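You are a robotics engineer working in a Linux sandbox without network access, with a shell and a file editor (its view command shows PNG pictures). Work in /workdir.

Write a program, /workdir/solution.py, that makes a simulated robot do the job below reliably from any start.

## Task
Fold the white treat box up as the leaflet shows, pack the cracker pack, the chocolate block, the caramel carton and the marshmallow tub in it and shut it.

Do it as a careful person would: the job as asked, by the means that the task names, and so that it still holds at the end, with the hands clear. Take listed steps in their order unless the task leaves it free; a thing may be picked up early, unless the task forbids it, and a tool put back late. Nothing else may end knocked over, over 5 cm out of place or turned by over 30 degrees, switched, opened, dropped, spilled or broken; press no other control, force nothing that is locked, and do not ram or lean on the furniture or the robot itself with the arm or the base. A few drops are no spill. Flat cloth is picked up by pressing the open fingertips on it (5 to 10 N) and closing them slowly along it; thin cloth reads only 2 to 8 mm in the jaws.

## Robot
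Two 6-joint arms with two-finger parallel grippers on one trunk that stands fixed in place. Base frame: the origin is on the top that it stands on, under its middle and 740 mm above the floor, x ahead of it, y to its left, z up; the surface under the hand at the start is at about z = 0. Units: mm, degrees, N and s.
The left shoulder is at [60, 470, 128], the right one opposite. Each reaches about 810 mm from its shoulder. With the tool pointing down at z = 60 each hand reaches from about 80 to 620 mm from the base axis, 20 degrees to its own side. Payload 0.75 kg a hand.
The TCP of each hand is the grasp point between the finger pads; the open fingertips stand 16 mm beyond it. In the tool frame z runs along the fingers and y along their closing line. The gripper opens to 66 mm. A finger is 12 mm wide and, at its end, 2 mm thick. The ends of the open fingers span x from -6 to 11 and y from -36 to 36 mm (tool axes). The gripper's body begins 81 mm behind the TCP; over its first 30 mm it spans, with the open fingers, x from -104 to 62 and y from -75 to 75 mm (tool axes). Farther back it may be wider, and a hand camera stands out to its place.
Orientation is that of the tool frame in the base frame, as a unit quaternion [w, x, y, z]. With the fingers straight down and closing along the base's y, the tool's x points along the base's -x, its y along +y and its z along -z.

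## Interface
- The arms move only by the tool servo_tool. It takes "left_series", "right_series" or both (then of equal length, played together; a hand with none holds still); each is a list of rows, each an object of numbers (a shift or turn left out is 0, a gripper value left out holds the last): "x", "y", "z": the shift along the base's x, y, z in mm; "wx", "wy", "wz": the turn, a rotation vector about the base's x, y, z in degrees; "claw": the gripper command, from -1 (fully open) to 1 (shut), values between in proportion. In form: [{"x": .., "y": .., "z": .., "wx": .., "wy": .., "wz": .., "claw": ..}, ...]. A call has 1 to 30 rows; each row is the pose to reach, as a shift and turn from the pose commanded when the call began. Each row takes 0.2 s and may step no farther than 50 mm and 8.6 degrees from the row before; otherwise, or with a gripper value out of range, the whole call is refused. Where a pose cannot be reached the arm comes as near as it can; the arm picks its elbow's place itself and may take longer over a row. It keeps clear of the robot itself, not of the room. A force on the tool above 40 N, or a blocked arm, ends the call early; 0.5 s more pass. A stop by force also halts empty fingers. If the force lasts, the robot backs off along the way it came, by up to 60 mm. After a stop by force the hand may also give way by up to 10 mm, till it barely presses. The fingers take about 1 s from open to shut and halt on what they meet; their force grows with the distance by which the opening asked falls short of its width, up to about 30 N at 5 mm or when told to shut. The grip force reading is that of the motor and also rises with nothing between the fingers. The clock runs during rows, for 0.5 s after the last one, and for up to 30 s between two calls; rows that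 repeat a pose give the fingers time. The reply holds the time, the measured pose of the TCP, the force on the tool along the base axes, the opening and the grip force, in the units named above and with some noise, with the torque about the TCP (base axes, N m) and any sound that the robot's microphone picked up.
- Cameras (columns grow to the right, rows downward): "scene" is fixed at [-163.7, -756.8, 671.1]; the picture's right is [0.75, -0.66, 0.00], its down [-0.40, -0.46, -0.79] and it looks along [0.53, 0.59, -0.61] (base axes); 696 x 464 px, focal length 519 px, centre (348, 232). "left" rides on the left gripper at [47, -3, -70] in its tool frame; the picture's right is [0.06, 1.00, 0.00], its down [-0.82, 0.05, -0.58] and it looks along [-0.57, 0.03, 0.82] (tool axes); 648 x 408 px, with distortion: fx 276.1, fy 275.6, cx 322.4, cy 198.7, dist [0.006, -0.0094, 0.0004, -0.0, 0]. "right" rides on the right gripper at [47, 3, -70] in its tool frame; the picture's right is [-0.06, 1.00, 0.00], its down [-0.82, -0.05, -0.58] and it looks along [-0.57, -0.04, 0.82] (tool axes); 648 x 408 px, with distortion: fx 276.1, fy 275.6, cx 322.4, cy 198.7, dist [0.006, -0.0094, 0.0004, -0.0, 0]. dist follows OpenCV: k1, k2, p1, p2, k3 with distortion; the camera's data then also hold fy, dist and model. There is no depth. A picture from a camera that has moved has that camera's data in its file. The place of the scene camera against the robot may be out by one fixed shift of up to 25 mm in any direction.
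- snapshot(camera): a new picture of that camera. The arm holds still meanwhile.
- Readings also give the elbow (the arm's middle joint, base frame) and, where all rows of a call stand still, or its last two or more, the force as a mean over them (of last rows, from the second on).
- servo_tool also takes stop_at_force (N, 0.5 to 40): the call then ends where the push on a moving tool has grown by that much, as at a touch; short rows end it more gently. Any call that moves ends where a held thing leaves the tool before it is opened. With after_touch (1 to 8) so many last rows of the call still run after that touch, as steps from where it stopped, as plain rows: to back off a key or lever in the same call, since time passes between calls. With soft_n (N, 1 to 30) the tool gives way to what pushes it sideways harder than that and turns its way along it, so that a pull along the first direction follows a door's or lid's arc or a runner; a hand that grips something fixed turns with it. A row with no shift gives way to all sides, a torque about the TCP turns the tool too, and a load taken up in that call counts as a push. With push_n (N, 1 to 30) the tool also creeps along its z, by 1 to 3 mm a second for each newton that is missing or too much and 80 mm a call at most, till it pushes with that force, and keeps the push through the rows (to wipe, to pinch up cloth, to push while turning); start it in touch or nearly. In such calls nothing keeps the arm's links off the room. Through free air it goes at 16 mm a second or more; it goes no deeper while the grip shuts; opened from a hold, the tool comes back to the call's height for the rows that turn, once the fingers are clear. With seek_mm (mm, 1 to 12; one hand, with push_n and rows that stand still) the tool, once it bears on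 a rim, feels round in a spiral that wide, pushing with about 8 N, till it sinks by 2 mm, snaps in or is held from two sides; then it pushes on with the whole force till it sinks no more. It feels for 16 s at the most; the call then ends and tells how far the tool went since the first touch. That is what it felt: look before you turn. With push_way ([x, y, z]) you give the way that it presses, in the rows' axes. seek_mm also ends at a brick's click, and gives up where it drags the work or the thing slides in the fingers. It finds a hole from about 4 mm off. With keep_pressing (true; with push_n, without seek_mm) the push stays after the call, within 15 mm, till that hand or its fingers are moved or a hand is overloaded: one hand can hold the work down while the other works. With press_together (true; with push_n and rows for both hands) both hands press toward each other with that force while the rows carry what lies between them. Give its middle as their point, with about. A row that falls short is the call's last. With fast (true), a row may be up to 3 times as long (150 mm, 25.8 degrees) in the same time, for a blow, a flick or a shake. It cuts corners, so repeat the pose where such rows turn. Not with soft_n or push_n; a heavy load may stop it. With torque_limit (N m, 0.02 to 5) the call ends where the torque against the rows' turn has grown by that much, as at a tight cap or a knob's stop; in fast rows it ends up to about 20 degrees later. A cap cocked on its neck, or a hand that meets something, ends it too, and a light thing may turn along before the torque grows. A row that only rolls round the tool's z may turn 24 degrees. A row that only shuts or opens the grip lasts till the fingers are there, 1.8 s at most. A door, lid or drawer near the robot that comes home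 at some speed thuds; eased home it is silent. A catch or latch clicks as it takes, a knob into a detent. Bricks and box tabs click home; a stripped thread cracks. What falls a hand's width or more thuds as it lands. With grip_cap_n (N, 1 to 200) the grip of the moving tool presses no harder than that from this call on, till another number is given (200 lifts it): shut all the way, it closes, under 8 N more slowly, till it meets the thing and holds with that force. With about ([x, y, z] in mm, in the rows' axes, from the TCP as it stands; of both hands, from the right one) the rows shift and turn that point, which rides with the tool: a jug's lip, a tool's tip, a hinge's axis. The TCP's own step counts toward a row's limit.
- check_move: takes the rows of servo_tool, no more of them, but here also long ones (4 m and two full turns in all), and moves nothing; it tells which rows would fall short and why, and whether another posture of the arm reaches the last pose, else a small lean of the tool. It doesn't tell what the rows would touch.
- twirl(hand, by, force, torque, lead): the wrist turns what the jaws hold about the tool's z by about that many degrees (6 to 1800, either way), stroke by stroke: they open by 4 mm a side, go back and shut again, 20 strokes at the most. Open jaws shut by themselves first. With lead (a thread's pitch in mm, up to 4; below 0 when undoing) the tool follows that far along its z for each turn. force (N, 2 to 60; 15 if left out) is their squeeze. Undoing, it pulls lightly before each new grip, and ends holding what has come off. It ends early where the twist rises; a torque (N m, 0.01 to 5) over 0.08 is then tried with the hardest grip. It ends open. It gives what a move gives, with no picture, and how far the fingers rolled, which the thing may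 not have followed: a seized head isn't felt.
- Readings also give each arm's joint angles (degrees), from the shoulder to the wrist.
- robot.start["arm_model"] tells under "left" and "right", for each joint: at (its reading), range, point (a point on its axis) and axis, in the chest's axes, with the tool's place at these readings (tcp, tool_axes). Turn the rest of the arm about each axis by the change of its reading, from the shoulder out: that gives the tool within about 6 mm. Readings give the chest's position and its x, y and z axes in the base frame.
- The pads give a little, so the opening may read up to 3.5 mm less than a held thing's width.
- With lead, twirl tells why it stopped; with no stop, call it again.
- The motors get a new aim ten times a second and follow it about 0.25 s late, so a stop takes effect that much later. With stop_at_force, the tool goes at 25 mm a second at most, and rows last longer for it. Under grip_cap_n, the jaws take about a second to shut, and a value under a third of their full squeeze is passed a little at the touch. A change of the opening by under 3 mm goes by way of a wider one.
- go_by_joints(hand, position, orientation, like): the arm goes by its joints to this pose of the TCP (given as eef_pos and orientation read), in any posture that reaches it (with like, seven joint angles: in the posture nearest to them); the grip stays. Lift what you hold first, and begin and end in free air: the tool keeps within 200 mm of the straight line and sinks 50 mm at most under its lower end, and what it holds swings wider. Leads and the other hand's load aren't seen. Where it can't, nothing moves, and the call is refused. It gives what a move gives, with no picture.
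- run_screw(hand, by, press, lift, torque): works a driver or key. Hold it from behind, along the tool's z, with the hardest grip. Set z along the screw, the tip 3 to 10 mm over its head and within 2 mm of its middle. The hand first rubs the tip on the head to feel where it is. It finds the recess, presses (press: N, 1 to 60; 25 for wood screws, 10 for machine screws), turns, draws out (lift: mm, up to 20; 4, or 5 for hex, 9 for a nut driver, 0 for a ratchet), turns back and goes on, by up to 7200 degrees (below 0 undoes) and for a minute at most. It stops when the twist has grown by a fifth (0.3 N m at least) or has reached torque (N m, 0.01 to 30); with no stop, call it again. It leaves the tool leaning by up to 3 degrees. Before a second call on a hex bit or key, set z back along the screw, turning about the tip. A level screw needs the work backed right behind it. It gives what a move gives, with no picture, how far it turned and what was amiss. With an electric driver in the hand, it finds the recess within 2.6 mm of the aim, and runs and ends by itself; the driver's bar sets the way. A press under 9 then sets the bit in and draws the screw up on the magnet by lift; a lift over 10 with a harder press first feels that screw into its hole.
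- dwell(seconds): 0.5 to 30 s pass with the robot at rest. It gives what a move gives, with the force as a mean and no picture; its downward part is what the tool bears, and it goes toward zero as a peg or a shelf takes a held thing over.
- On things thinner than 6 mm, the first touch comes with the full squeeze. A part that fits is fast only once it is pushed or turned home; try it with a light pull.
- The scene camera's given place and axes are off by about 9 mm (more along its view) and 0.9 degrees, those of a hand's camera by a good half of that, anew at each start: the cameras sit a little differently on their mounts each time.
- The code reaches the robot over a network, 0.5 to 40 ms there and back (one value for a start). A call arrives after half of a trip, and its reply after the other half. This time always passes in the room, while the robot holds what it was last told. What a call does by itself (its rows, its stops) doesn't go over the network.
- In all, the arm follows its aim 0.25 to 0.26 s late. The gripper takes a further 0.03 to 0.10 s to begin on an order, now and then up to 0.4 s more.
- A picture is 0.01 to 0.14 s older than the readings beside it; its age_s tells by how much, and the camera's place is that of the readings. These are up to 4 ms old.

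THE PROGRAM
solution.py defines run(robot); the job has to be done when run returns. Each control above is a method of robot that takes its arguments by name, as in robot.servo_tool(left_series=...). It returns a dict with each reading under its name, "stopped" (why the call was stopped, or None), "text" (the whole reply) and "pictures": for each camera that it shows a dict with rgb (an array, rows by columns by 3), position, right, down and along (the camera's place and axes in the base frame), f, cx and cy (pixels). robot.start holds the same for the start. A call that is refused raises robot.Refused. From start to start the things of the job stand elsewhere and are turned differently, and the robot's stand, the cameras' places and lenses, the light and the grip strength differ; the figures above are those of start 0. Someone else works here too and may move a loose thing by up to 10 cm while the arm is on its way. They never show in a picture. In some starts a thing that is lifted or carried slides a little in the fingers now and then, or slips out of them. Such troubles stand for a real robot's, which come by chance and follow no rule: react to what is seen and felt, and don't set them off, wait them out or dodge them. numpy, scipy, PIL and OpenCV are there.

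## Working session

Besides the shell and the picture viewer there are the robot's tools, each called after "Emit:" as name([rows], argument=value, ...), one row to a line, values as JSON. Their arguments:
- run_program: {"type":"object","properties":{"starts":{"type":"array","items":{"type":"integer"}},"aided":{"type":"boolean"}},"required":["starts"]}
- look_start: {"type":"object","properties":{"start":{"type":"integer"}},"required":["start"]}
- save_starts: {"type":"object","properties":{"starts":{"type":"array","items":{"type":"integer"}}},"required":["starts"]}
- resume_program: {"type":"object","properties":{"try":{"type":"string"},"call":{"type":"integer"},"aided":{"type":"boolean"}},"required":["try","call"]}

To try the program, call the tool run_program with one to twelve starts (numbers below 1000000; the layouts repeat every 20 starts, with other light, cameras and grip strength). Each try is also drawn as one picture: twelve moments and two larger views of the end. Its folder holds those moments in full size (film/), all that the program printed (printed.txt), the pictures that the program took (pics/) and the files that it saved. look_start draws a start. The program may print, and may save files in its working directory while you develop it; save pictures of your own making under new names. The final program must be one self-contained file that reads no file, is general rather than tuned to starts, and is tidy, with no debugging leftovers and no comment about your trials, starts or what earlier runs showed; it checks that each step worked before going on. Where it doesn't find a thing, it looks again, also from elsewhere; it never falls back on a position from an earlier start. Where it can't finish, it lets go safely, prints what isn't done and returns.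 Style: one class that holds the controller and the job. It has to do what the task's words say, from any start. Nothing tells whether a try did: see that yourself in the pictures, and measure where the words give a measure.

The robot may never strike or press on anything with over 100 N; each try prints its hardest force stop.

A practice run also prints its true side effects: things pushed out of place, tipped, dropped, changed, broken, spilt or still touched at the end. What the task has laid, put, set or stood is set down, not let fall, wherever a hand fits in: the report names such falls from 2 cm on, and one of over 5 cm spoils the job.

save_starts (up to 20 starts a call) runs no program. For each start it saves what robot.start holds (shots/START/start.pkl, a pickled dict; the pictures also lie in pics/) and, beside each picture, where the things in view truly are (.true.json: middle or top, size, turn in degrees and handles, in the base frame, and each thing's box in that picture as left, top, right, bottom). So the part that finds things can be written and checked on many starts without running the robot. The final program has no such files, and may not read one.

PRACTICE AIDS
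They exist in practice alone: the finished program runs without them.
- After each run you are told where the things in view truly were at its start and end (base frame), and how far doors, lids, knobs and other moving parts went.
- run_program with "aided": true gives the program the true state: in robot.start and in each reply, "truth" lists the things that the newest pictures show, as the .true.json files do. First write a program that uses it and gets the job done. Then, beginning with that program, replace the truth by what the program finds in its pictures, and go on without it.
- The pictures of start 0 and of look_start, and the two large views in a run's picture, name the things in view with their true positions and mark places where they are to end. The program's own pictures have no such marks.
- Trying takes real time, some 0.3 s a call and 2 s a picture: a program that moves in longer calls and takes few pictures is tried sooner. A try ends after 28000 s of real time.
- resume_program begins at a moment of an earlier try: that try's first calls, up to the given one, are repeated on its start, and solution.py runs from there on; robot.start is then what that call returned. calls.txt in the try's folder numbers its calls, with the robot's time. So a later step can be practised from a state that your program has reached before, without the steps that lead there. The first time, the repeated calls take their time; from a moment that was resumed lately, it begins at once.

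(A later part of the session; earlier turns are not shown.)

```bash
cd /workdir/src; grep -h '! row' ../runs/078*/out.txt | grep ' N' | cut -c1-90; cat show.py; python show.py 078_start400 543 548 left LS LFE; python show.py 078_start417 564 569 left LS LFE; python ov.py 078_start413:933 078_start413:1084
```

```text
547 ! row 7 (right hand):  at 44 N   
400 ! row 8 (right hand):  at 40 N   RS45
743 ! row 7 (left hand):  at 40 N n  LS88 RS88 FW90 WT74 IW106
964 ! row 3 (right hand):  at 40 N   RW16
856 ! row 10 (right hand):  at 42 N (the read  LS82 RFE89
1044 ! row 2 (right hand):  at 40 N   LW74
281 ! row 2 (right hand):  at 40 N   LS19
484 ! row 2 (right hand):  at 40 N   RS140
813 ! row 3 (right hand):  at 40 N   LW9
778 ! row 7 (left hand):  at 40 N n  LS88 RS88 LFE90 RFE90 FW90 WT72 IW107
888 ! row 2 (right hand):  at 40 N   LW23
568 ! row 7 (right hand):  at 45 N   
823 ! row 5 (right hand):  at 40 N   
860 ! row 3 (right hand):  at 40 N   LW7
# show.py TRY from to [hands] [angles...]
from load import *
exec(open('dbg.py').read().split('def truebox')[0])
d=glob.glob(f'/workdir/runs/{sys.argv[1]}*')[0]; L=pickle.load(open(d+'/log.pkl','rb')); H=[h for h in HANDS if h[0] in sys.argv[4]]; old=None
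for l in L:
    if int(sys.argv[2])<=l['n']<=int(sys.argv[3]) and l['tag']!='snap':
        J=job(l); J.reading=l; b=l['tbox']+J.shift if l['tbox'] is not None else J.box; b[2]=wrap(b[2]); R=rot(z=b[2]); o=str(l['n'])
        for h in H:
            p,T=J.pose(h); o+=' %s%s off%s t%.1f F%s w%.1f g%.0f'%(h[0].upper(),((p-placed(b,NO_FORCE))@R).round(1),((p-J.goal[h][0])@R).round().astype(int),np.degrees(np.arcsin(T[2,1])),np.round(l[h+'_force']).astype(int),l[h+'_grip_width'],l[h+'_finger_force'])
        if old is None or norm(b-old)>1.5: o+=' box%s'%b.round().astype(int); old=b
        print(' '.join(o.split()).replace('[ ','['),*['%s=%.0f'%(SN[n],a) for n,a in l['tang'].items() if SN[n] in sys.argv[5:]],'STOP'*bool(l.get('stopped')),l.get('heard') or '')
545 L[41.2 117.1 72.6] off[3 -1 -2] t0.1 F[-2 3 -1] w66.0 g0 box[246 -74 -1] LS=83 LFE=-9  
546 L[41.2 117. 72.7] off[3 -1 -2] t0.1 F[-1 2 -1] w66.0 g0 LS=83 LFE=-9  
547 L[40.6 114.8 72.8] off[3 -1 -2] t0.1 F[1 -1 1] w66.0 g0 box[247 -72 -1] LS=83 LFE=-9 STOP 
548 L[40.6 114.8 72.8] off[3 -1 -2] t0.1 F[0 0 0] w66.0 g0 LS=83 LFE=-9  
566 L[40.1 121. 75.3] off[2 0 0] t0.0 F[0 0 0] w65.7 g0 box[246 -76 -1] LS=84 LFE=-10  
567 L[40.1 121. 75.3] off[2 0 0] t0.0 F[0 0 0] w65.7 g0 LS=84 LFE=-10  
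568 L[39.7 119.4 75.4] off[2 0 0] t0.0 F[0 -2 1] w65.7 g0 box[246 -74 -1] LS=84 LFE=-10 STOP 
569 L[39.7 119.4 75.4] off[2 0 0] t0.0 F[0 -1 1] w65.7 g0 LS=84 LFE=-10  
```

View /workdir/tmp/a.png

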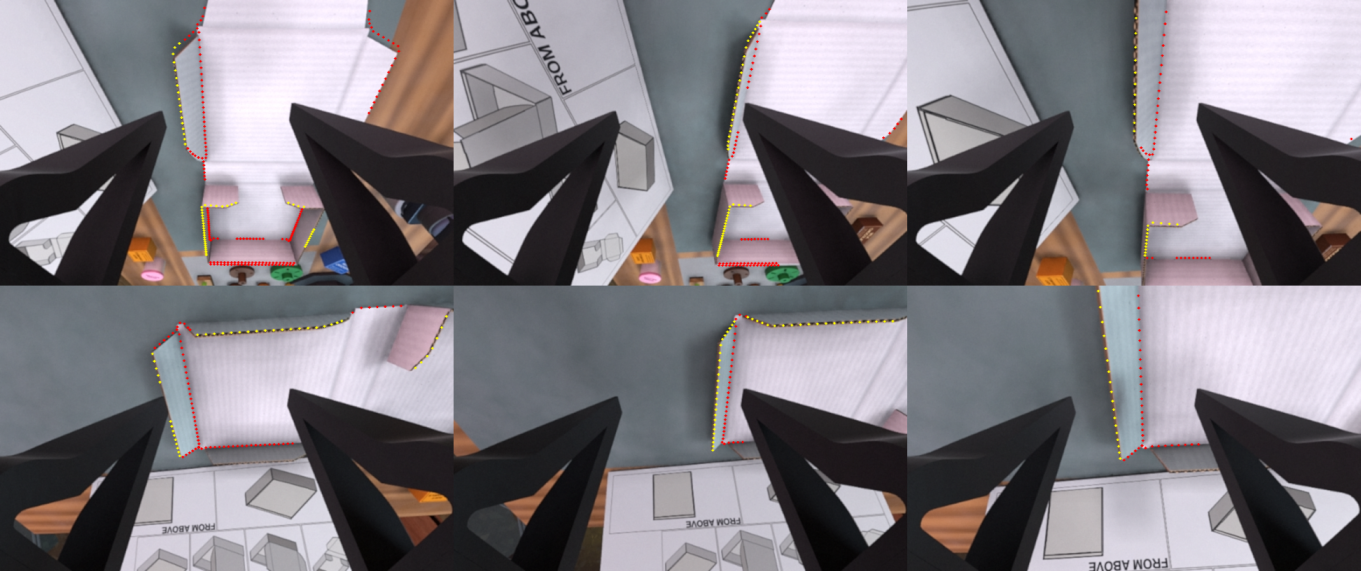

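```bash
cd /workdir/src; python show.py 078_start400 544 549 r LS LFE RS RBE LBE; python show.py 078_start417 565 569 r LS LFE RS; python show.py 078_start405 852 858 r LS LBE; python show.py 078_start402 740 745 l FW WT IW; python - <<'E'
import pickle
for d,n in (('078_start400',547),('078_start417',568)):
    L=pickle.load(open(f'/workdir/runs/{d}/log.pkl','rb')); l=[l for l in L if l['n']==n][0]; print(l['stopped'])
E
grep -A1 '^547' ../runs/078_start400/calls.txt | cut -c1-900
```

```text
545 R[-13.2 -39.7 33.4] off[3 0 3] t-9.9 F[0 -1 3] w66.0 g0 box[246 -74 -1] LS=83 RS=84 LFE=-9 LBE=-9 RBE=-10  
546 R[-14.3 -40.7 14.5] off[1 -1 -3] t-9.3 F[-1 1 -2] w66.0 g0 LS=83 RS=84 LFE=-9 LBE=-9 RBE=-10  
547 R[-14.6 -40.4 11.6] off[0 0 0] t-9.1 F[0 1 4] w66.0 g0 box[247 -72 -1] LS=83 RS=84 LFE=-9 LBE=-9 RBE=-10 STOP 
548 R[-14.6 -40.3 11.7] off[0 0 0] t-9.0 F[0 0 2] w66.0 g0 LS=83 RS=84 LFE=-9 LBE=-9 RBE=-10  
549 R[-14.7 -40.5 11.8] off[0 0 0] t-9.0 F[0 0 2] w66.0 g0 LS=83 RS=84 LFE=-9 LBE=-9 RBE=-10  
566 R[-12. -37.5 35.4] off[3 2 5] t-9.5 F[1 0 2] w66.0 g0 box[246 -76 -1] LS=84 RS=84 LFE=-10  
567 R[-13.9 -38.3 17.9] off[1 1 1] t-9.1 F[1 3 -3] w66.0 g0 LS=84 RS=84 LFE=-10  
568 R[-13.2 -40. 12. ] off[0 0 0] t-9.2 F[-1 -1 3] w66.0 g0 box[246 -74 -1] LS=84 RS=84 LFE=-10 STOP 
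569 R[-13.2 -40. 12.1] off[0 0 0] t-9.2 F[0 0 3] w66.0 g0 LS=84 RS=84 LFE=-10  
852 R[44.1 -120.5 77.7] off[1 0 3] t-0.3 F[1 1 0] w65.5 g0 box[242 -74 0] LS=86 LBE=-33  
853 R[43.9 -119.3 77.7] off[1 0 3] t-0.3 F[2 0 -1] w65.5 g0 LS=86 LBE=-33  
854 R[131.4 -136.2 90.9] off[-1 0 2] t25.8 F[-9 -4 -3] w4.7 g0 LS=86 LBE=-33  
855 R[128.8 -138.5 33.1] off[10 -2 19] t24.8 F[2 -6 24] w6.5 g6 LS=78 LBE=-29  
856 R[117.2 -146.5 35.8] off[0 0 0] t12.2 F[-10 -3 0] w42.4 g0 LS=82 LBE=-12 STOP 
857 R[117.5 -146.4 36. ] off[0 0 0] t12.2 F[-9 -3 1] w42.4 g0 LS=82 LBE=-12  
858 R[117.9 -146.3 36.1] off[1 0 0] t12.2 F[-7 -3 0] w42.4 g0 LS=82 LBE=-12  
740 L[2.2 87.5 15.8] off[0 2 1] t0.1 F[0 2 14] w21.8 g7 box[241 -89 0] FW=89 WT=92 IW=68  
741 L[1.5 83.7 7.9] off[-1 0 0] t-0.0 F[-3 8 -3] w29.3 g2 FW=88 WT=92 IW=62  
742 L[1.6 93.3 8.9] off[1 5 -1] t0.8 F[-3 4 1] w8.4 g21 FW=90 WT=70 IW=110  
743 L[0.9 96. 3. ] off[0 0 0] t0.5 F[-1 3 1] w14.9 g0 FW=90 WT=74 IW=106 STOP 
744 L[0.3 97.8 3.1] off[0 0 0] t0.5 F[-2 5 1] w25.9 g0 box[243 -92 0] FW=90 WT=75 IW=104  
745 L[-0.4 98.6 96. ] off[-1 1 -4] t0.6 F[0 0 -1] w25.9 g0 FW=90 WT=75 IW=104  
stopped in row 7 (right hand): the force on the tool passed its limit at 44 N (the readings are from after the stop); the commanded pose is now the measured one
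stopped in row 7 (right hand): the force on the tool passed its limit at 45 N (the readings are from after the stop); the commanded pose is now the measured one
547 1033.9 s servo_tool
548 1035.5 s servo_tool
```

```bash
cd /workdir/src; python - <<'E'
from load import *
for d in sorted(glob.glob('/workdir/runs/078*')):
    L=pickle.load(open(d+'/log.pkl','rb')); o=d[-3:]; was=False
    for l in L:
        if l['tag']!='move' or not 400<l['n']<900: continue
        st=pickle.loads(l['state'])[0]; H=[h for h in HANDS if abs(st['goal'][h][3][2]+14)<.01]
        if H and not was and 6<=st['k']<=9: o+=' k%d %s%.0f'%(st['k'],H[0][0],norm(np.array(l[H[0]+'_force'])))
        was=bool(H)
    print(o)
E
```

```text
400 k6 r25 k6 r28 k7 r21 k8 l23 k9 l20
401 k6 r26 k7 r24 k8 l22 k9 l23
402 k6 r27 k7 r25 k8 l20 k9 l19
403 k6 r24 k7 r21 k8 l21 k9 l22
405 k6 r21 k7 r25 k8 l20 k9 l20 k9 l21
407 k6 r25 k7 r18 k8 l23 k9 l21
409 k6 r25 k7 r20 k8 l19 k9 l19
412 k6 r24 k7 r22 k8 l19 k9 l20
413 k6 r27 k7 r20 k8 l24 k9 l21
415
417 k6 r25 k7 r20 k8 l20 k9 l21
418 k6 r25 k7 r22 k8 l20 k9 l20
```

```bash
cd /workdir/src; python - <<'E'
from ed import *
sub('f_fold.py','@ ACROSS[OTHER[hand]], 14)','@ ACROSS[OTHER[hand]], 11)')
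sub('f_fold.py','''        self.travel(hand, *at(0, 35, 90)[:3], over=90)
        self.move(hand, at(0, 22), step=25)''','''        clear = max(22, 16 - .75 * self.angles[name])
        self.travel(hand, *at(0, clear + 13, 90)[:3], over=90)
        self.move(hand, at(0, clear), step=25)''')
sub('a_head.py','"ear": range(-21, 130, 3)','"ear": range(-39, 130, 3)')
E
python ev.py 078_start40 "len(c['panels'])==1 and c['panels'][0].endswith(' ear')" | tail; ./mk.sh x2.py; timeout 300 python dry.py 3; ./fin.sh; cd ..; python -m pyflakes solution.py 2>&1 | head; awk 'length>104' solution.py | wc -l; wc -l solution.py; rm -rf src_079; cp -r src src_079
```

```text
078405 868 [0.4 0.3 0.2] 0.60 LBE -20/-12
078409 768 [ 0.2 -3.8 -0.3] 0.86 RBE 95/90
('front ear',) 44 mean [ 0.1  0.2 -0.   2.   0.1] sd [0.4 0.4 0.1 0.5] share 0.74 0.84
('back ear',) 50 mean [ 0.1 -0.7 -0.1  1.9  0.4] sd [0.4 1.  0.1 1.7] share 0.53 0.67
3 raising far side:z=5; raising near side:z=12; turning near back ear in:gap=10; turning far back ear in:gap=10;
3

dry done
python3.13: No module named pyflakes
16
1468 solution.py
```

Emit:
run_program(starts=[420,423,424,426,428,430,431,433,434,435,436,439], aided=false)

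```text
start 420: the program ran to its end; ended at 2682 s after 1304 calls; force stops 3, the hardest at 42 N; side effects: none; picture: runs/079_start420/film.png
truly, at the start (base frame, mm): white treat box middle [325.0, -200.0, 2.0], turned -178.0 degrees; cracker pack middle [333.0, 206.0, 15.0], turned -112.0 degrees; white treat box inside top [325.0, -202.0, 3.0], turned -178.0 degrees; chocolate block middle [180.0, 76.0, 10.0], turned -125.0 degrees; caramel carton middle [356.0, 88.0, 15.0], turned 95.0 degrees; marshmallow tub middle [500.0, 114.0, 18.0], turned -9.0 degrees; white treat box inner wall middle [319.0, -25.0, 2.0], turned to 0.0 degrees (shut 90.0, open 0.0); white treat box wall top middle [320.0, -52.0, 2.0], turned to -0.0 degrees (shut 90.0, open 0.0); white treat box front wall middle [321.0, -79.0, 2.0], turned to -0.0 degrees (shut 90.0, open 0.0); white treat box left front ear middle [436.0, -74.0, 2.0], turned to -0.0 degrees (shut 90.0, open 0.0); white treat box left side middle [440.0, -196.0, 2.0], turned to 0.0 degrees (shut 90.0, open 0.0); white treat box right front ear middle [205.0, -81.0, 2.0], turned to -0.0 degrees (shut 90.0, open 0.0); white treat box right side middle [209.0, -204.0, 2.0], turned to 0.0 degrees (shut 90.0, open 0.0); coconut collar middle [350.0, 340.0, 15.0], turned -90.0 degrees; white treat box back wall middle [328.0, -321.0, 2.0], turned to -0.0 degrees (shut 90.0, open 0.0); box leaflet middle [585.0, -242.0, 133.0], turned -87.0 degrees
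truly, at the end (base frame, mm): palm crown middle [230.0, 340.0, 13.0], turned -90.0 degrees; white treat box wall top middle [288.0, 178.0, 50.0], turned to 87.8 degrees (shut 90.0, open 0.0); coconut collar middle [350.0, 340.0, 15.0], turned -90.0 degrees; small trunk ring middle [210.0, 445.0, 8.0], turned -90.0 degrees; medium trunk ring middle [290.0, 445.0, 8.0], turned -90.0 degrees; white treat box front wall middle [288.0, 181.0, 26.0], turned to 89.4 degrees (shut 90.0, open 0.0); white treat box inner wall middle [288.0, 174.0, 26.0], turned to 91.3 degrees (shut 90.0, open 0.0); white treat box lid flap middle [288.0, 170.0, 24.0], turned to 86.4 degrees (shut 90.0, open 0.0); large trunk ring middle [375.0, 445.0, 8.0], turned -90.0 degrees; top shoot middle [460.0, 377.0, 29.0], turned -90.0 degrees; small trunk ring middle [210.0, 530.0, 8.0], turned -90.0 degrees; medium trunk ring middle [290.0, 530.0, 8.0], turned -90.0 degrees; small coconut middle [460.0, 429.0, 21.0], turned -90.0 degrees; white treat box lid middle [290.0, 78.0, 47.0], turned to 93.5 degrees (shut 90.0, open 0.0); large trunk ring middle [375.0, 530.0, 8.0], turned -90.0 degrees; white treat box right side middle [198.0, 82.0, 26.0], turned to 89.5 degrees (shut 90.0, open 0.0)
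truly, parts that move: white treat box inner wall turns from 90 (shut) to 0 (open) degrees: 0 at the start, 0 to 109.7 on the way, 91.3 at the end; white treat box wall top turns from 90 (shut) to 0 (open) degrees: -0 at the start, -1.2 to 88.2 on the way, 87.8 at the end; white treat box front wall turns from 90 (shut) to 0 (open) degrees: -0 at the start, -0.2 to 91.5 on the way, 89.4 at the end; white treat box left front ear turns from 90 (shut) to 0 (open) degrees: -0 at the start, -29.5 to 172 on the way, 89.6 at the end; white treat box left side turns from 90 (shut) to 0 (open) degrees: 0 at the start, 0 to 149.5 on the way, 89.5 at the end; white treat box right front ear turns from 90 (shut) to 0 (open) degrees: -0 at the start, -24.1 to 172 on the way, 89.6 at the end; white treat box right side turns from 90 (shut) to 0 (open) degrees: 0 at the start, 0 to 147.9 on the way, 89.5 at the end; white treat box back wall turns from 90 (shut) to 0 (open) degrees: -0 at the start, -1 to 90.5 on the way, 88.3 at the end
Starting the step anew: stopped in row 2 (right hand): the force on the tool passed its limit at 42 N (the readings are from after the stop); the commanded pose is now the measured one
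Starting the step anew: stopped in row 3 (left hand): the force on the tool passed its limit at 40 N (the readings are from after the stop); the commanded pose is now the measured one
Starting the step anew: stopped in row 3 (left hand): the force on the tool passed its limit at 40 N (the readings are from after the stop); the commanded pose is now the measured one
Starting the step anew: the inner wall does not pass over the ears
Starting the step anew: the inner wall does not pass over the ears
Starting the step anew: the inner wall does not pass over the ears
Starting the step anew: the inner wall does not pass over the ears

start 423: the program ran to its end; ended at 2314 s after 1150 calls; force stops 0; side effects: none; picture: runs/079_start423/film.png
truly, at the start (base frame, mm): white treat box middle [247.0, -321.0, 2.0], turned 168.0 degrees; cracker pack middle [125.0, -3.0, 15.0], turned 34.0 degrees; white treat box inside top [246.0, -323.0, 3.0], turned 168.0 degrees; chocolate block middle [401.0, 74.0, 10.0], turned -84.0 degrees; caramel carton middle [72.0, 103.0, 15.0], turned 107.0 degrees; marshmallow tub middle [228.0, 22.0, 18.0], turned -22.0 degrees; small coconut middle [410.0, 431.0, 21.0], turned -90.0 degrees; small coconut middle [410.0, 379.0, 21.0], turned -90.0 degrees; large trunk ring middle [325.0, 480.0, 8.0], turned -90.0 degrees; coconut holder middle [410.0, 405.0, 7.0], turned -90.0 degrees; large trunk ring middle [325.0, 395.0, 8.0], turned -90.0 degrees; top shoot middle [410.0, 327.0, 29.0], turned -90.0 degrees; palm leaflet middle [547.0, 620.0, 133.0], turned -90.0 degrees; palm foot middle [270.0, 620.0, 94.0], turned -90.0 degrees; coconut collar middle [300.0, 290.0, 15.0], turned -90.0 degrees; white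 treat box back wall middle [222.0, -440.0, 2.0], turned to -0.0 degrees (shut 90.0, open 0.0)
truly, at the end (base frame, mm): medium trunk ring middle [240.0, 395.0, 8.0], turned -90.0 degrees; coconut collar middle [300.0, 290.0, 15.0], turned -90.0 degrees; palm crown middle [180.0, 290.0, 13.0], turned -90.0 degrees; white treat box wall top middle [294.0, 175.0, 50.0], turned to 89.6 degrees (shut 90.0, open 0.0); large trunk ring middle [325.0, 395.0, 8.0], turned -90.0 degrees; small trunk ring middle [160.0, 395.0, 8.0], turned -90.0 degrees; white treat box front wall middle [294.0, 178.0, 26.0], turned to 89.4 degrees (shut 90.0, open 0.0); top shoot middle [410.0, 327.0, 29.0], turned -90.0 degrees; white treat box inner wall middle [294.0, 171.0, 26.0], turned to 89.5 degrees (shut 90.0, open 0.0); white treat box lid flap middle [294.0, 167.0, 23.0], turned to 86.8 degrees (shut 90.0, open 0.0); medium trunk ring middle [240.0, 480.0, 8.0], turned -90.0 degrees; small coconut middle [410.0, 379.0, 21.0], turned -90.0 degrees; large trunk ring middle [325.0, 480.0, 8.0], turned -90.0 degrees; small trunk ring middle [160.0, 480.0, 8.0], turned -90.0 degrees; small coconut middle [410.0, 431.0, 21.0], turned -90.0 degrees; coconut holder middle [410.0, 405.0, 7.0], turned -90.0 degrees
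truly, parts that move: white treat box back wall turns from 90 (shut) to 0 (open) degrees: -0 at the start, -0.2 to 90.5 on the way, 88.8 at the end; white treat box left side turns from 90 (shut) to 0 (open) degrees: 0 at the start, 0 to 150.9 on the way, 89.5 at the end; white treat box right side turns from 90 (shut) to 0 (open) degrees: 0 at the start, 0 to 149.7 on the way, 89.6 at the end; white treat box front wall turns from 90 (shut) to 0 (open) degrees: -0 at the start, -0.2 to 90.3 on the way, 89.4 at the end; white treat box left back ear turns from 90 (shut) to 0 (open) degrees: 0 at the start, -35 to 172 on the way, 91.2 at the end; white treat box wall top turns from 90 (shut) to 0 (open) degrees: -0 at the start, -2.1 to 97.1 on the way, 89.6 at the end; white treat box right front ear turns from 90 (shut) to 0 (open) degrees: -0 at the start, -30 to 172 on the way, 89.6 at the end; white treat box right back ear turns from 90 (shut) to 0 (open) degrees: 0 at the start, -30.2 to 172 on the way, 92.5 at the end

start 424: the program ran to its end; ended at 2461 s after 1233 calls; force stops 0; side effects: none; picture: runs/079_start424/film.png
truly, at the start (base frame, mm): white treat box middle [192.0, -269.0, 2.0], turned 177.0 degrees; cracker pack middle [263.0, 56.0, 15.0], turned -35.0 degrees; white treat box inside top [192.0, -271.0, 3.0], turned 177.0 degrees; chocolate block middle [392.0, -145.0, 10.0], turned -94.0 degrees; caramel carton middle [376.0, 75.0, 15.0], turned -71.0 degrees; marshmallow tub middle [463.0, 136.0, 18.0], turned 96.0 degrees; white treat box left front ear middle [314.0, -153.0, 2.0], turned to -0.0 degrees (shut 90.0, open 0.0); white treat box inner wall middle [201.0, -95.0, 2.0], turned to 0.0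 degrees (shut 90.0, open 0.0); white treat box wall top middle [200.0, -121.0, 2.0], turned to -0.0 degrees (shut 90.0, open 0.0); coconut collar middle [350.0, 290.0, 15.0], turned -90.0 degrees; white treat box front wall middle [198.0, -149.0, 2.0], turned to -0.0 degrees (shut 90.0, open 0.0); white treat box left side middle [307.0, -275.0, 2.0], turned to 0.0 degrees (shut 90.0, open 0.0); palm crown middle [230.0, 290.0, 13.0], turned -90.0 degrees; top shoot middle [460.0, 327.0, 29.0], turned -90.0 degrees; white treat box left back ear middle [301.0, -395.0, 2.0], turned to 0.0 degrees (shut 90.0, open 0.0); white treat box back wall middle [186.0, -390.0, 2.0], turned to -0.0 degrees (shut 90.0, open 0.0)
truly, at the end (base frame, mm): palm crown middle [230.0, 290.0, 13.0], turned -90.0 degrees; small trunk ring middle [210.0, 395.0, 8.0], turned -90.0 degrees; medium trunk ring middle [290.0, 395.0, 8.0], turned -90.0 degrees; white treat box wall top middle [301.0, 177.0, 50.0], turned to 88.5 degrees (shut 90.0, open 0.0); coconut collar middle [350.0, 290.0, 15.0], turned -90.0 degrees; white treat box front wall middle [301.0, 180.0, 26.0], turned to 89.4 degrees (shut 90.0, open 0.0); white treat box inner wall middle [301.0, 173.0, 26.0], turned to 90.7 degrees (shut 90.0, open 0.0); large trunk ring middle [375.0, 395.0, 8.0], turned -90.0 degrees; white treat box lid flap middle [301.0, 168.0, 23.0], turned to 85.5 degrees (shut 90.0, open 0.0); small trunk ring middle [210.0, 480.0, 8.0], turned -90.0 degrees; medium trunk ring middle [290.0, 480.0, 8.0], turned -90.0 degrees; top shoot middle [460.0, 327.0, 29.0], turned -90.0 degrees; large trunk ring middle [375.0, 480.0, 8.0], turned -90.0 degrees; small coconut middle [460.0, 379.0, 21.0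], turned -90.0 degrees; small coconut middle [460.0, 431.0, 21.0], turned -90.0 degrees; white treat box lid middle [304.0, 76.0, 46.0], turned to 94.3 degrees (shut 90.0, open 0.0)
truly, parts that move: white treat box left front ear turns from 90 (shut) to 0 (open) degrees: -0 at the start, -58 to 172 on the way, 89.6 at the end; white treat box inner wall turns from 90 (shut) to 0 (open) degrees: 0 at the start, 0 to 108.9 on the way, 90.7 at the end; white treat box wall top turns from 90 (shut) to 0 (open) degrees: -0 at the start, -0.5 to 90.5 on the way, 88.5 at the end; white treat box front wall turns from 90 (shut) to 0 (open) degrees: -0 at the start, -0.2 to 89.9 on the way, 89.4 at the end; white treat box left side turns from 90 (shut) to 0 (open) degrees: 0 at the start, 0 to 155.6 on the way, 89.6 at the end; white treat box left back ear turns from 90 (shut) to 0 (open) degrees: 0 at the start, -58 to 172 on the way, 92.4 at the end; white treat box back wall turns from 90 (shut) to 0 (open) degrees: -0 at the start, -0.2 to 90.6 on the way, 87.8 at the end; white treat box right side turns from 90 (shut) to 0 (open) degrees: 0 at the start, 0 to 150.4 on the way, 89.1 at the end
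Starting the step anew: the chocolate block is no longer under the hand
Starting the step anew: stopped in row 6 (left hand): the held thing left the tool; the commanded pose is now the measured one

start 426: the program ran to its end; ended at 2637 s after 1270 calls; force stops 3, the hardest at 41 N; side effects: none; picture: runs/079_start426/film.png
truly, at the start (base frame, mm): white treat box middle [268.0, -225.0, 2.0], turned 159.0 degrees; cracker pack middle [148.0, 14.0, 15.0], turned 56.0 degrees; white treat box inside top [267.0, -227.0, 3.0], turned 159.0 degrees; chocolate block middle [424.0, 17.0, 10.0], turned -103.0 degrees; caramel carton middle [378.0, 173.0, 15.0], turned 74.0 degrees; marshmallow tub middle [520.0, 128.0, 18.0], turned 55.0 degrees; white treat box inner wall middle [331.0, -62.0, 2.0], turned to 0.0 degrees (shut 90.0, open 0.0); white treat box wall top middle [322.0, -87.0, 2.0], turned to -0.0 degrees (shut 90.0, open 0.0); white treat box front wall middle [312.0, -113.0, 2.0], turned to -0.0 degrees (shut 90.0, open 0.0); white treat box right front ear middle [205.0, -69.0, 2.0], turned to -0.0 degrees (shut 90.0, open 0.0); white treat box left front ear middle [420.0, -153.0, 2.0], turned to -0.0 degrees (shut 90.0, open 0.0); white treat box left side middle [375.0, -267.0, 2.0], turned to 0.0 degrees (shut 90.0, open 0.0); white treat box right side middle [160.0, -183.0, 2.0], turned to 0.0 degrees (shut 90.0, open 0.0); white treat box back wall middle [224.0, -338.0, 2.0], turned to -0.0 degrees (shut 90.0, open 0.0); box leaflet middle [592.0, -226.0, 133.0], turned -90.0 degrees; white treat box left back ear middle [331.0, -379.0, 2.0], turned to 0.0 degrees (shut 90.0, open 0.0)
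truly, at the end (base frame, mm): white treat box middle [310.0, 105.0, 2.0], turned -177.0 degrees; palm crown middle [230.0, 340.0, 13.0], turned -90.0 degrees; white treat box wall top middle [305.0, 198.0, 50.0], turned to 88.9 degrees (shut 90.0, open 0.0); coconut collar middle [350.0, 340.0, 15.0], turned -90.0 degrees; white treat box front wall middle [305.0, 201.0, 26.0], turned to 89.4 degrees (shut 90.0, open 0.0); white treat box inner wall middle [305.0, 194.0, 26.0], turned to 90.3 degrees (shut 90.0, open 0.0); medium trunk ring middle [290.0, 445.0, 8.0], turned -90.0 degrees; small trunk ring middle [210.0, 445.0, 8.0], turned -90.0 degrees; white treat box lid flap middle [305.0, 190.0, 23.0], turned to 85.2 degrees (shut 90.0, open 0.0); large trunk ring middle [375.0, 445.0, 8.0], turned -90.0 degrees; top shoot middle [460.0, 377.0, 29.0], turned -90.0 degrees; medium trunk ring middle [290.0, 530.0, 8.0], turned -90.0 degrees; small trunk ring middle [210.0, 530.0, 8.0], turned -90.0 degrees; white treat box lid middle [310.0, 98.0, 46.0], turned to 94.5 degrees (shut 90.0, open 0.0); small coconut middle [460.0, 429.0, 21.0], turned -90.0 degrees; white treat box right side middle [218.0, 100.0, 26.0], turned to 89.6 degrees (shut 90.0, open 0.0)
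truly, parts that move: white treat box inner wall turns from 90 (shut) to 0 (open) degrees: 0 at the start, 0 to 109.6 on the way, 90.3 at the end; white treat box wall top turns from 90 (shut) to 0 (open) degrees: -0 at the start, -1.3 to 95.7 on the way, 88.9 at the end; white treat box front wall turns from 90 (shut) to 0 (open) degrees: -0 at the start, -0.2 to 90 on the way, 89.4 at the end; white treat box right front ear turns from 90 (shut) to 0 (open) degrees: -0 at the start, -43.2 to 172 on the way, 89.6 at the end; white treat box left front ear turns from 90 (shut) to 0 (open) degrees: -0 at the start, -32.1 to 172 on the way, 89.6 at the end; white treat box left side turns from 90 (shut) to 0 (open) degrees: 0 at the start, 0 to 147 on the way, 89.6 at the end; white treat box right side turns from 90 (shut) to 0 (open) degrees: 0 at the start, 0 to 151.8 on the way, 89.6 at the end; white treat box back wall turns from 90 (shut) to 0 (open) degrees: -0 at the start, -0.6 to 90.5 on the way, 87.5 at the end
Starting the step anew: the cracker pack is no longer under the hand
Starting the step anew: stopped in row 8 (right hand): the force on the tool passed its limit at 41 N (the readings are from after the stop); the commanded pose is now the measured one
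Starting the step anew: stopped in row 19 (right hand): the force on the tool passed its limit at 40 N (the readings are from after the stop); the commanded pose is now the measured one
Starting the step anew: stopped in row 3 (right hand): the force on the tool passed its limit at 40 N (the readings are from after the stop); the commanded pose is now the measured one

start 428: the program ran to its end; ended at 2613 s after 1310 calls; force stops 4, the hardest at 40 N; side effects: none; picture: runs/079_start428/film.png
truly, at the start (base frame, mm): white treat box middle [236.0, -295.0, 2.0], turned 151.0 degrees; cracker pack middle [85.0, -80.0, 15.0], turned -73.0 degrees; white treat box inside top [235.0, -296.0, 3.0], turned 151.0 degrees; chocolate block middle [109.0, 115.0, 10.0], turned -125.0 degrees; caramel carton middle [377.0, 129.0, 15.0], turned -163.0 degrees; marshmallow tub middle [244.0, 28.0, 18.0], turned -115.0 degrees; small coconut middle [410.0, 431.0, 21.0], turned -90.0 degrees; small coconut middle [410.0, 379.0, 21.0], turned -90.0 degrees; large trunk ring middle [325.0, 480.0, 8.0], turned -90.0 degrees; coconut holder middle [410.0, 405.0, 7.0], turned -90.0 degrees; white treat box left side middle [337.0, -351.0, 2.0], turned to 0.0 degrees (shut 90.0, open 0.0); white treat box left back ear middle [279.0, -456.0, 2.0], turned to 0.0 degrees (shut 90.0, open 0.0); large trunk ring middle [325.0, 395.0, 8.0], turned -90.0 degrees; top shoot middle [410.0, 327.0, 29.0], turned -90.0 degrees; palm leaflet middle [547.0, 620.0, 133.0], turned -90.0 degrees; white treat box back wall middle [178.0, -400.0, 2.0], turned to -0.0 degrees (shut 90.0, open 0.0)
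truly, at the end (base frame, mm): coconut collar middle [300.0, 290.0, 15.0], turned -90.0 degrees; medium trunk ring middle [240.0, 395.0, 8.0], turned -90.0 degrees; white treat box wall top middle [295.0, 178.0, 50.0], turned to 82.6 degrees (shut 90.0, open 0.0); palm crown middle [180.0, 290.0, 13.0], turned -90.0 degrees; large trunk ring middle [325.0, 395.0, 8.0], turned -90.0 degrees; small trunk ring middle [160.0, 395.0, 8.0], turned -90.0 degrees; white treat box front wall middle [295.0, 182.0, 26.0], turned to 89.4 degrees (shut 90.0, open 0.0); white treat box inner wall middle [295.0, 175.0, 27.0], turned to 96.5 degrees (shut 90.0, open 0.0); top shoot middle [410.0, 327.0, 29.0], turned -90.0 degrees; white treat box lid flap middle [295.0, 171.0, 23.0], turned to 87.1 degrees (shut 90.0, open 0.0); small coconut middle [410.0, 379.0, 21.0], turned -90.0 degrees; medium trunk ring middle [240.0, 480.0, 8.0], turned -90.0 degrees; small coconut middle [410.0, 431.0, 21.0], turned -90.0 degrees; large trunk ring middle [325.0, 480.0, 8.0], turned -90.0 degrees; coconut holder middle [410.0, 405.0, 7.0], turned -90.0 degrees; small trunk ring middle [160.0, 480.0, 8.0], turned -90.0 degrees
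truly, parts that move: white treat box left side turns from 90 (shut) to 0 (open) degrees: 0 at the start, 0 to 150.5 on the way, 89.6 at the end; white treat box left back ear turns from 90 (shut) to 0 (open) degrees: 0 at the start, -33.9 to 172 on the way, 93.6 at the end; white treat box back wall turns from 90 (shut) to 0 (open) degrees: -0 at the start, -0.3 to 90.6 on the way, 89.1 at the end; white treat box right side turns from 90 (shut) to 0 (open) degrees: 0 at the start, 0 to 149.4 on the way, 89.6 at the end; white treat box front wall turns from 90 (shut) to 0 (open) degrees: -0 at the start, -0.2 to 90.5 on the way, 89.4 at the end; white treat box right back ear turns from 90 (shut) to 0 (open) degrees: 0 at the start, -30.2 to 172 on the way, 93.4 at the end; white treat box right front ear turns from 90 (shut) to 0 (open) degrees: -0 at the start, -30.2 to 172 on the way, 89.6 at the end; white treat box inner wall turns from 90 (shut) to 0 (open) degrees: 0 at the start, -0.1 to 108.9 on the way, 96.5 at the end
Starting the step anew: stopped in row 12 (right hand): the force on the tool passed its limit at 40 N (the readings are from after the stop); the commanded pose is now the measured one
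Starting the step anew: stopped in row 12 (right hand): the force on the tool passed its limit at 40 N (the readings are from after the stop); the commanded pose is now the measured one
Starting the step anew: stopped in row 18 (right hand): the force on the tool passed its limit at 40 N (the readings are from after the stop); the commanded pose is now the measured one
Starting the step anew: stopped in row 2 (right hand): the force on the tool passed its limit at 40 N (the readings are from after the stop); the commanded pose is now the measured one

start 430: the program ran to its end; ended at 2276 s after 1164 calls; force stops 1, the hardest at 40 N; side effects: none; picture: runs/079_start430/film.png
truly, at the start (base frame, mm): white treat box middle [231.0, -58.0, 2.0], turned 179.0 degrees; cracker pack middle [262.0, 212.0, 15.0], turned -36.0 degrees; white treat box inside top [231.0, -59.0, 3.0], turned 179.0 degrees; chocolate block middle [365.0, 211.0, 10.0], turned -32.0 degrees; caramel carton middle [356.0, 350.0, 15.0], turned -102.0 degrees; marshmallow tub middle [55.0, 145.0, 18.0], turned 95.0 degrees; white treat box left side middle [347.0, -59.0, 2.0], turned to 0.0 degrees (shut 90.0, open 0.0); white treat box front wall middle [232.0, 63.0, 2.0], turned to -0.0 degrees (shut 90.0, open 0.0); white treat box left front ear middle [348.0, 64.0, 2.0], turned to -0.0 degrees (shut 90.0, open 0.0); white treat box wall top middle [233.0, 90.0, 2.0], turned to -0.0 degrees (shut 90.0, open 0.0); white treat box inner wall middle [233.0, 117.0, 2.0], turned to 0.0 degrees (shut 90.0, open 0.0); coconut collar middle [350.0, 440.0, 15.0], turned -90.0 degrees; top shoot middle [460.0, 477.0, 29.0], turned -90.0 degrees; large trunk ring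 middle [375.0, 545.0, 8.0], turned -90.0 degrees; medium trunk ring middle [290.0, 545.0, 8.0], turned -90.0 degrees; small coconut middle [460.0, 529.0, 21.0], turned -90.0 degrees
truly, at the end (base frame, mm): white treat box wall top middle [290.0, 180.0, 50.0], turned to 83.3 degrees (shut 90.0, open 0.0); palm crown middle [230.0, 440.0, 13.0], turned -90.0 degrees; white treat box front wall middle [290.0, 184.0, 26.0], turned to 89.4 degrees (shut 90.0, open 0.0); white treat box inner wall middle [290.0, 177.0, 27.0], turned to 95.8 degrees (shut 90.0, open 0.0); white treat box lid flap middle [290.0, 172.0, 23.0], turned to 86.2 degrees (shut 90.0, open 0.0); coconut collar middle [350.0, 440.0, 15.0], turned -90.0 degrees; white treat box lid middle [293.0, 80.0, 46.0], turned to 93.7 degrees (shut 90.0, open 0.0); medium trunk ring middle [290.0, 545.0, 8.0], turned -90.0 degrees; small trunk ring middle [210.0, 545.0, 8.0], turned -90.0 degrees; white treat box right side middle [201.0, 84.0, 26.0], turned to 89.5 degrees (shut 90.0, open 0.0); white treat box right lid wing middle [206.0, 80.0, 27.0], turned to 89.5 degrees (shut 90.0, open 0.0); top shoot middle [460.0, 477.0, 29.0], turned -90.0 degrees; large trunk ring middle [375.0, 545.0, 8.0], turned -90.0 degrees; white treat box left lid wing middle [379.0, 86.0, 27.0], turned to 93.8 degrees (shut 90.0, open 0.0); white treat box left side middle [385.0, 90.0, 26.0], turned to 89.5 degrees (shut 90.0, open 0.0); small coconut middle [460.0, 529.0, 21.0], turned -90.0 degrees
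truly, parts that move: white treat box left side turns from 90 (shut) to 0 (open) degrees: 0 at the start, 0 to 149.5 on the way, 89.5 at the end; white treat box front wall turns from 90 (shut) to 0 (open) degrees: -0 at the start, -0.2 to 89.9 on the way, 89.4 at the end; white treat box left front ear turns from 90 (shut) to 0 (open) degrees: -0 at the start, -29.4 to 172 on the way, 89.6 at the end; white treat box wall top turns from 90 (shut) to 0 (open) degrees: -0 at the start, -0.2 to 88.3 on the way, 83.3 at the end; white treat box inner wall turns from 90 (shut) to 0 (open) degrees: 0 at the start, 0 to 108.2 on the way, 95.8 at the end; white treat box right side turns from 90 (shut) to 0 (open) degrees: 0 at the start, 0 to 147.7 on the way, 89.5 at the end; white treat box left back ear turns from 90 (shut) to 0 (open) degrees: 0 at the start, -29.6 to 172 on the way, 90.9 at the end; white treat box right front ear turns from 90 (shut) to 0 (open) degrees: -0 at the start, -24.7 to 172 on the way, 89.6 at the end
Starting the step anew: the cracker pack is no longer under the hand
Starting the step anew: stopped in row 2 (right hand): the force on the tool passed its limit at 40 N (the readings are from after the stop); the commanded pose is now the measured one

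start 431: the program ran to its end; ended at 2100 s after 964 calls; force stops 0; side effects: none; picture: runs/079_start431/film.png
truly, at the start (base frame, mm): white treat box middle [294.0, -83.0, 2.0], turned 167.0 degrees; cracker pack middle [224.0, 207.0, 15.0], turned -122.0 degrees; white treat box inside top [293.0, -85.0, 3.0], turned 167.0 degrees; chocolate block middle [102.0, 249.0, 10.0], turned -54.0 degrees; caramel carton middle [70.0, 122.0, 15.0], turned 176.0 degrees; marshmallow tub middle [399.0, 230.0, 18.0], turned 164.0 degrees; white treat box front wall middle [321.0, 35.0, 2.0], turned to -0.0 degrees (shut 90.0, open 0.0); white treat box left front ear middle [434.0, 10.0, 2.0], turned to -0.0 degrees (shut 90.0, open 0.0); white treat box wall top middle [327.0, 61.0, 2.0], turned to -0.0 degrees (shut 90.0, open 0.0); white treat box left side middle [406.0, -109.0, 2.0], turned to 0.0 degrees (shut 90.0, open 0.0); white treat box inner wall middle [333.0, 87.0, 2.0], turned to 0.0 degrees (shut 90.0, open 0.0); coconut collar middle [350.0, 440.0, 15.0], turned -90.0 degrees; top shoot middle [460.0, 477.0, 29.0], turned -90.0 degrees; box leaflet middle [587.0, -61.0, 133.0], turned -89.0 degrees; white treat box right front ear middle [209.0, 62.0, 2.0], turned to -0.0 degrees (shut 90.0, open 0.0); white treat box right side middle [181.0, -57.0, 2.0], turned to 0.0 degrees (shut 90.0, open 0.0)
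truly, at the end (base frame, mm): white treat box middle [239.0, -65.0, 2.0], turned -177.0 degrees; cracker pack middle [220.0, 245.0, 15.0], turned -122.0 degrees; white treat box inside top [239.0, -67.0, 3.0], turned -177.0 degrees; chocolate block middle [102.0, 249.0, 10.0], turned -54.0 degrees; caramel carton middle [14.0, 305.0, 15.0], turned 177.0 degrees; marshmallow tub middle [399.0, 230.0, 18.0], turned 164.0 degrees; white treat box lid middle [251.0, -301.0, 2.0], turned to -0.9 degrees (shut 90.0, open 0.0); white treat box lid flap middle [257.0, -412.0, 2.0], turned to 0.5 degrees (shut 90.0, open 0.0); palm crown middle [230.0, 440.0, 13.0], turned -90.0 degrees; white treat box right lid wing middle [145.0, -310.0, 2.0], turned to 0.4 degrees (shut 90.0, open 0.0); white treat box left lid wing middle [357.0, -299.0, 2.0], turned to 0.4 degrees (shut 90.0, open 0.0); white treat box back wall middle [245.0, -186.0, 2.0], turned to 0.7 degrees (shut 90.0, open 0.0); coconut collar middle [350.0, 440.0, 15.0], turned -90.0 degrees; white treat box right back ear middle [177.0, -162.0, 28.0], turned to 89.7 degrees (shut 90.0, open 0.0); white treat box left back ear middle [311.0, -156.0, 28.0], turned to 88.6 degrees (shut 90.0, open 0.0); small trunk ring middle [210.0, 545.0, 8.0], turned -90.0 degrees
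truly, parts that move: white treat box front wall turns from 90 (shut) to 0 (open) degrees: -0 at the start, -0.2 to 90.7 on the way, 50.6 at the end; white treat box left front ear turns from 90 (shut) to 0 (open) degrees: -0 at the start, -28 to 172 on the way, 88.4 at the end; white treat box wall top turns from 90 (shut) to 0 (open) degrees: -0 at the start, -0.7 to 89.5 on the way, 42.9 at the end; white treat box left side turns from 90 (shut) to 0 (open) degrees: 0 at the start, 0 to 149.2 on the way, 84.6 at the end; white treat box inner wall turns from 90 (shut) to 0 (open) degrees: 0 at the start, 0 to 115.7 on the way, 65.6 at the end; white treat box right front ear turns from 90 (shut) to 0 (open) degrees: -0 at the start, -28.6 to 172 on the way, 88.3 at the end; white treat box right side turns from 90 (shut) to 0 (open) degrees: 0 at the start, 0 to 149 on the way, 85.4 at the end; white treat box lid turns from 90 (shut) to 0 (open) degrees: 0 at the start, -2.6 to 0.1 on the way, -0.9 at the end
Not done: rolling the front wall over the ears, pressing the tabs home, making room for the lid, checking the far back ear, checking the near back ear, creasing the far wing, creasing the near wing, creasing the flap, raising the back wall, packing the treats, shutting the lid

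start 433: the program ran to its end; ended at 2588 s after 1341 calls; force stops 4, the hardest at 40 N; side effects: none; picture: runs/079_start433/film.png
truly, at the start (base frame, mm): white treat box middle [212.0, -245.0, 2.0], turned 144.0 degrees; cracker pack middle [200.0, 189.0, 15.0], turned 137.0 degrees; white treat box inside top [211.0, -247.0, 3.0], turned 144.0 degrees; chocolate block middle [56.0, 149.0, 10.0], turned 86.0 degrees; caramel carton middle [145.0, 29.0, 15.0], turned -91.0 degrees; marshmallow tub middle [336.0, 42.0, 18.0], turned -37.0 degrees; white treat box inner wall middle [316.0, -104.0, 2.0], turned to 0.0 degrees (shut 90.0, open 0.0); white treat box wall top middle [300.0, -126.0, 2.0], turned to -0.0 degrees (shut 90.0, open 0.0); white treat box front wall middle [284.0, -148.0, 2.0], turned to -0.0 degrees (shut 90.0, open 0.0); white treat box right front ear middle [191.0, -78.0, 2.0], turned to -0.0 degrees (shut 90.0, open 0.0); white treat box left front ear middle [378.0, -215.0, 2.0], turned to -0.0 degrees (shut 90.0, open 0.0); white treat box left side middle [305.0, -314.0, 2.0], turned to 0.0 degrees (shut 90.0, open 0.0); box leaflet middle [536.0, -223.0, 133.0], turned -86.0 degrees; white treat box right side middle [119.0, -177.0, 2.0], turned to 0.0 degrees (shut 90.0, open 0.0); coconut collar middle [300.0, 340.0, 15.0], turned -90.0 degrees; white treat box back wall middle [141.0, -343.0, 2.0], turned to -0.0 degrees (shut 90.0, open 0.0)
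truly, at the end (base frame, mm): coconut collar middle [300.0, 340.0, 15.0], turned -90.0 degrees; palm crown middle [180.0, 340.0, 13.0], turned -90.0 degrees; white treat box wall top middle [310.0, 182.0, 50.0], turned to 83.1 degrees (shut 90.0, open 0.0); medium trunk ring middle [240.0, 445.0, 8.0], turned -90.0 degrees; white treat box front wall middle [310.0, 186.0, 26.0], turned to 89.4 degrees (shut 90.0, open 0.0); white treat box inner wall middle [310.0, 179.0, 27.0], turned to 95.9 degrees (shut 90.0, open 0.0); top shoot middle [410.0, 377.0, 29.0], turned -90.0 degrees; large trunk ring middle [325.0, 445.0, 8.0], turned -90.0 degrees; white treat box lid flap middle [310.0, 174.0, 23.0], turned to 86.0 degrees (shut 90.0, open 0.0); small trunk ring middle [160.0, 445.0, 8.0], turned -90.0 degrees; small coconut middle [410.0, 429.0, 21.0], turned -90.0 degrees; small coconut middle [410.0, 481.0, 21.0], turned -90.0 degrees; coconut holder middle [410.0, 455.0, 7.0], turned -90.0 degrees; medium trunk ring middle [240.0, 530.0, 8.0], turned -90.0 degrees; large trunk ring middle [325.0, 530.0, 8.0], turned -90.0 degrees; white treat box lid middle [311.0, 82.0, 46.0], turned to 93.9 degrees (shut 90.0, open 0.0)
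truly, parts that move: white treat box inner wall turns from 90 (shut) to 0 (open) degrees: 0 at the start, 0 to 109.9 on the way, 95.9 at the end; white treat box wall top turns from 90 (shut) to 0 (open) degrees: -0 at the start, -3 to 87.3 on the way, 83.1 at the end; white treat box front wall turns from 90 (shut) to 0 (open) degrees: -0 at the start, -0.2 to 90 on the way, 89.4 at the end; white treat box right front ear turns from 90 (shut) to 0 (open) degrees: -0 at the start, -32.7 to 172 on the way, 89.6 at the end; white treat box left front ear turns from 90 (shut) to 0 (open) degrees: -0 at the start, -36.9 to 172 on the way, 89.6 at the end; white treat box left side turns from 90 (shut) to 0 (open) degrees: 0 at the start, 0 to 151.4 on the way, 89.5 at the end; white treat box right side turns from 90 (shut) to 0 (open) degrees: 0 at the start, 0 to 150.4 on the way, 89.5 at the end; white treat box back wall turns from 90 (shut) to 0 (open) degrees: -0 at the start, -0.4 to 90.5 on the way, 88.2 at the end
Starting the step anew: stopped in row 3 (right hand): the force on the tool passed its limit at 40 N (the readings are from after the stop); the commanded pose is now the measured one
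Starting the step anew: stopped in row 5 (right hand): the force on the tool passed its limit at 40 N (the readings are from after the stop); the commanded pose is now the measured one
Starting the step anew: stopped in row 5 (right hand): the force on the tool passed its limit at 40 N (the readings are from after the stop); the commanded pose is now the measured one
Starting the step anew: stopped in row 3 (right hand): the force on the tool passed its limit at 40 N (the readings are from after the stop); the commanded pose is now the measured one
Starting the step anew: the cracker pack is no longer under the hand

start 434: the program ran to its end; ended at 2778 s after 1423 calls; force stops 0; side effects: none; picture: runs/079_start434/film.png
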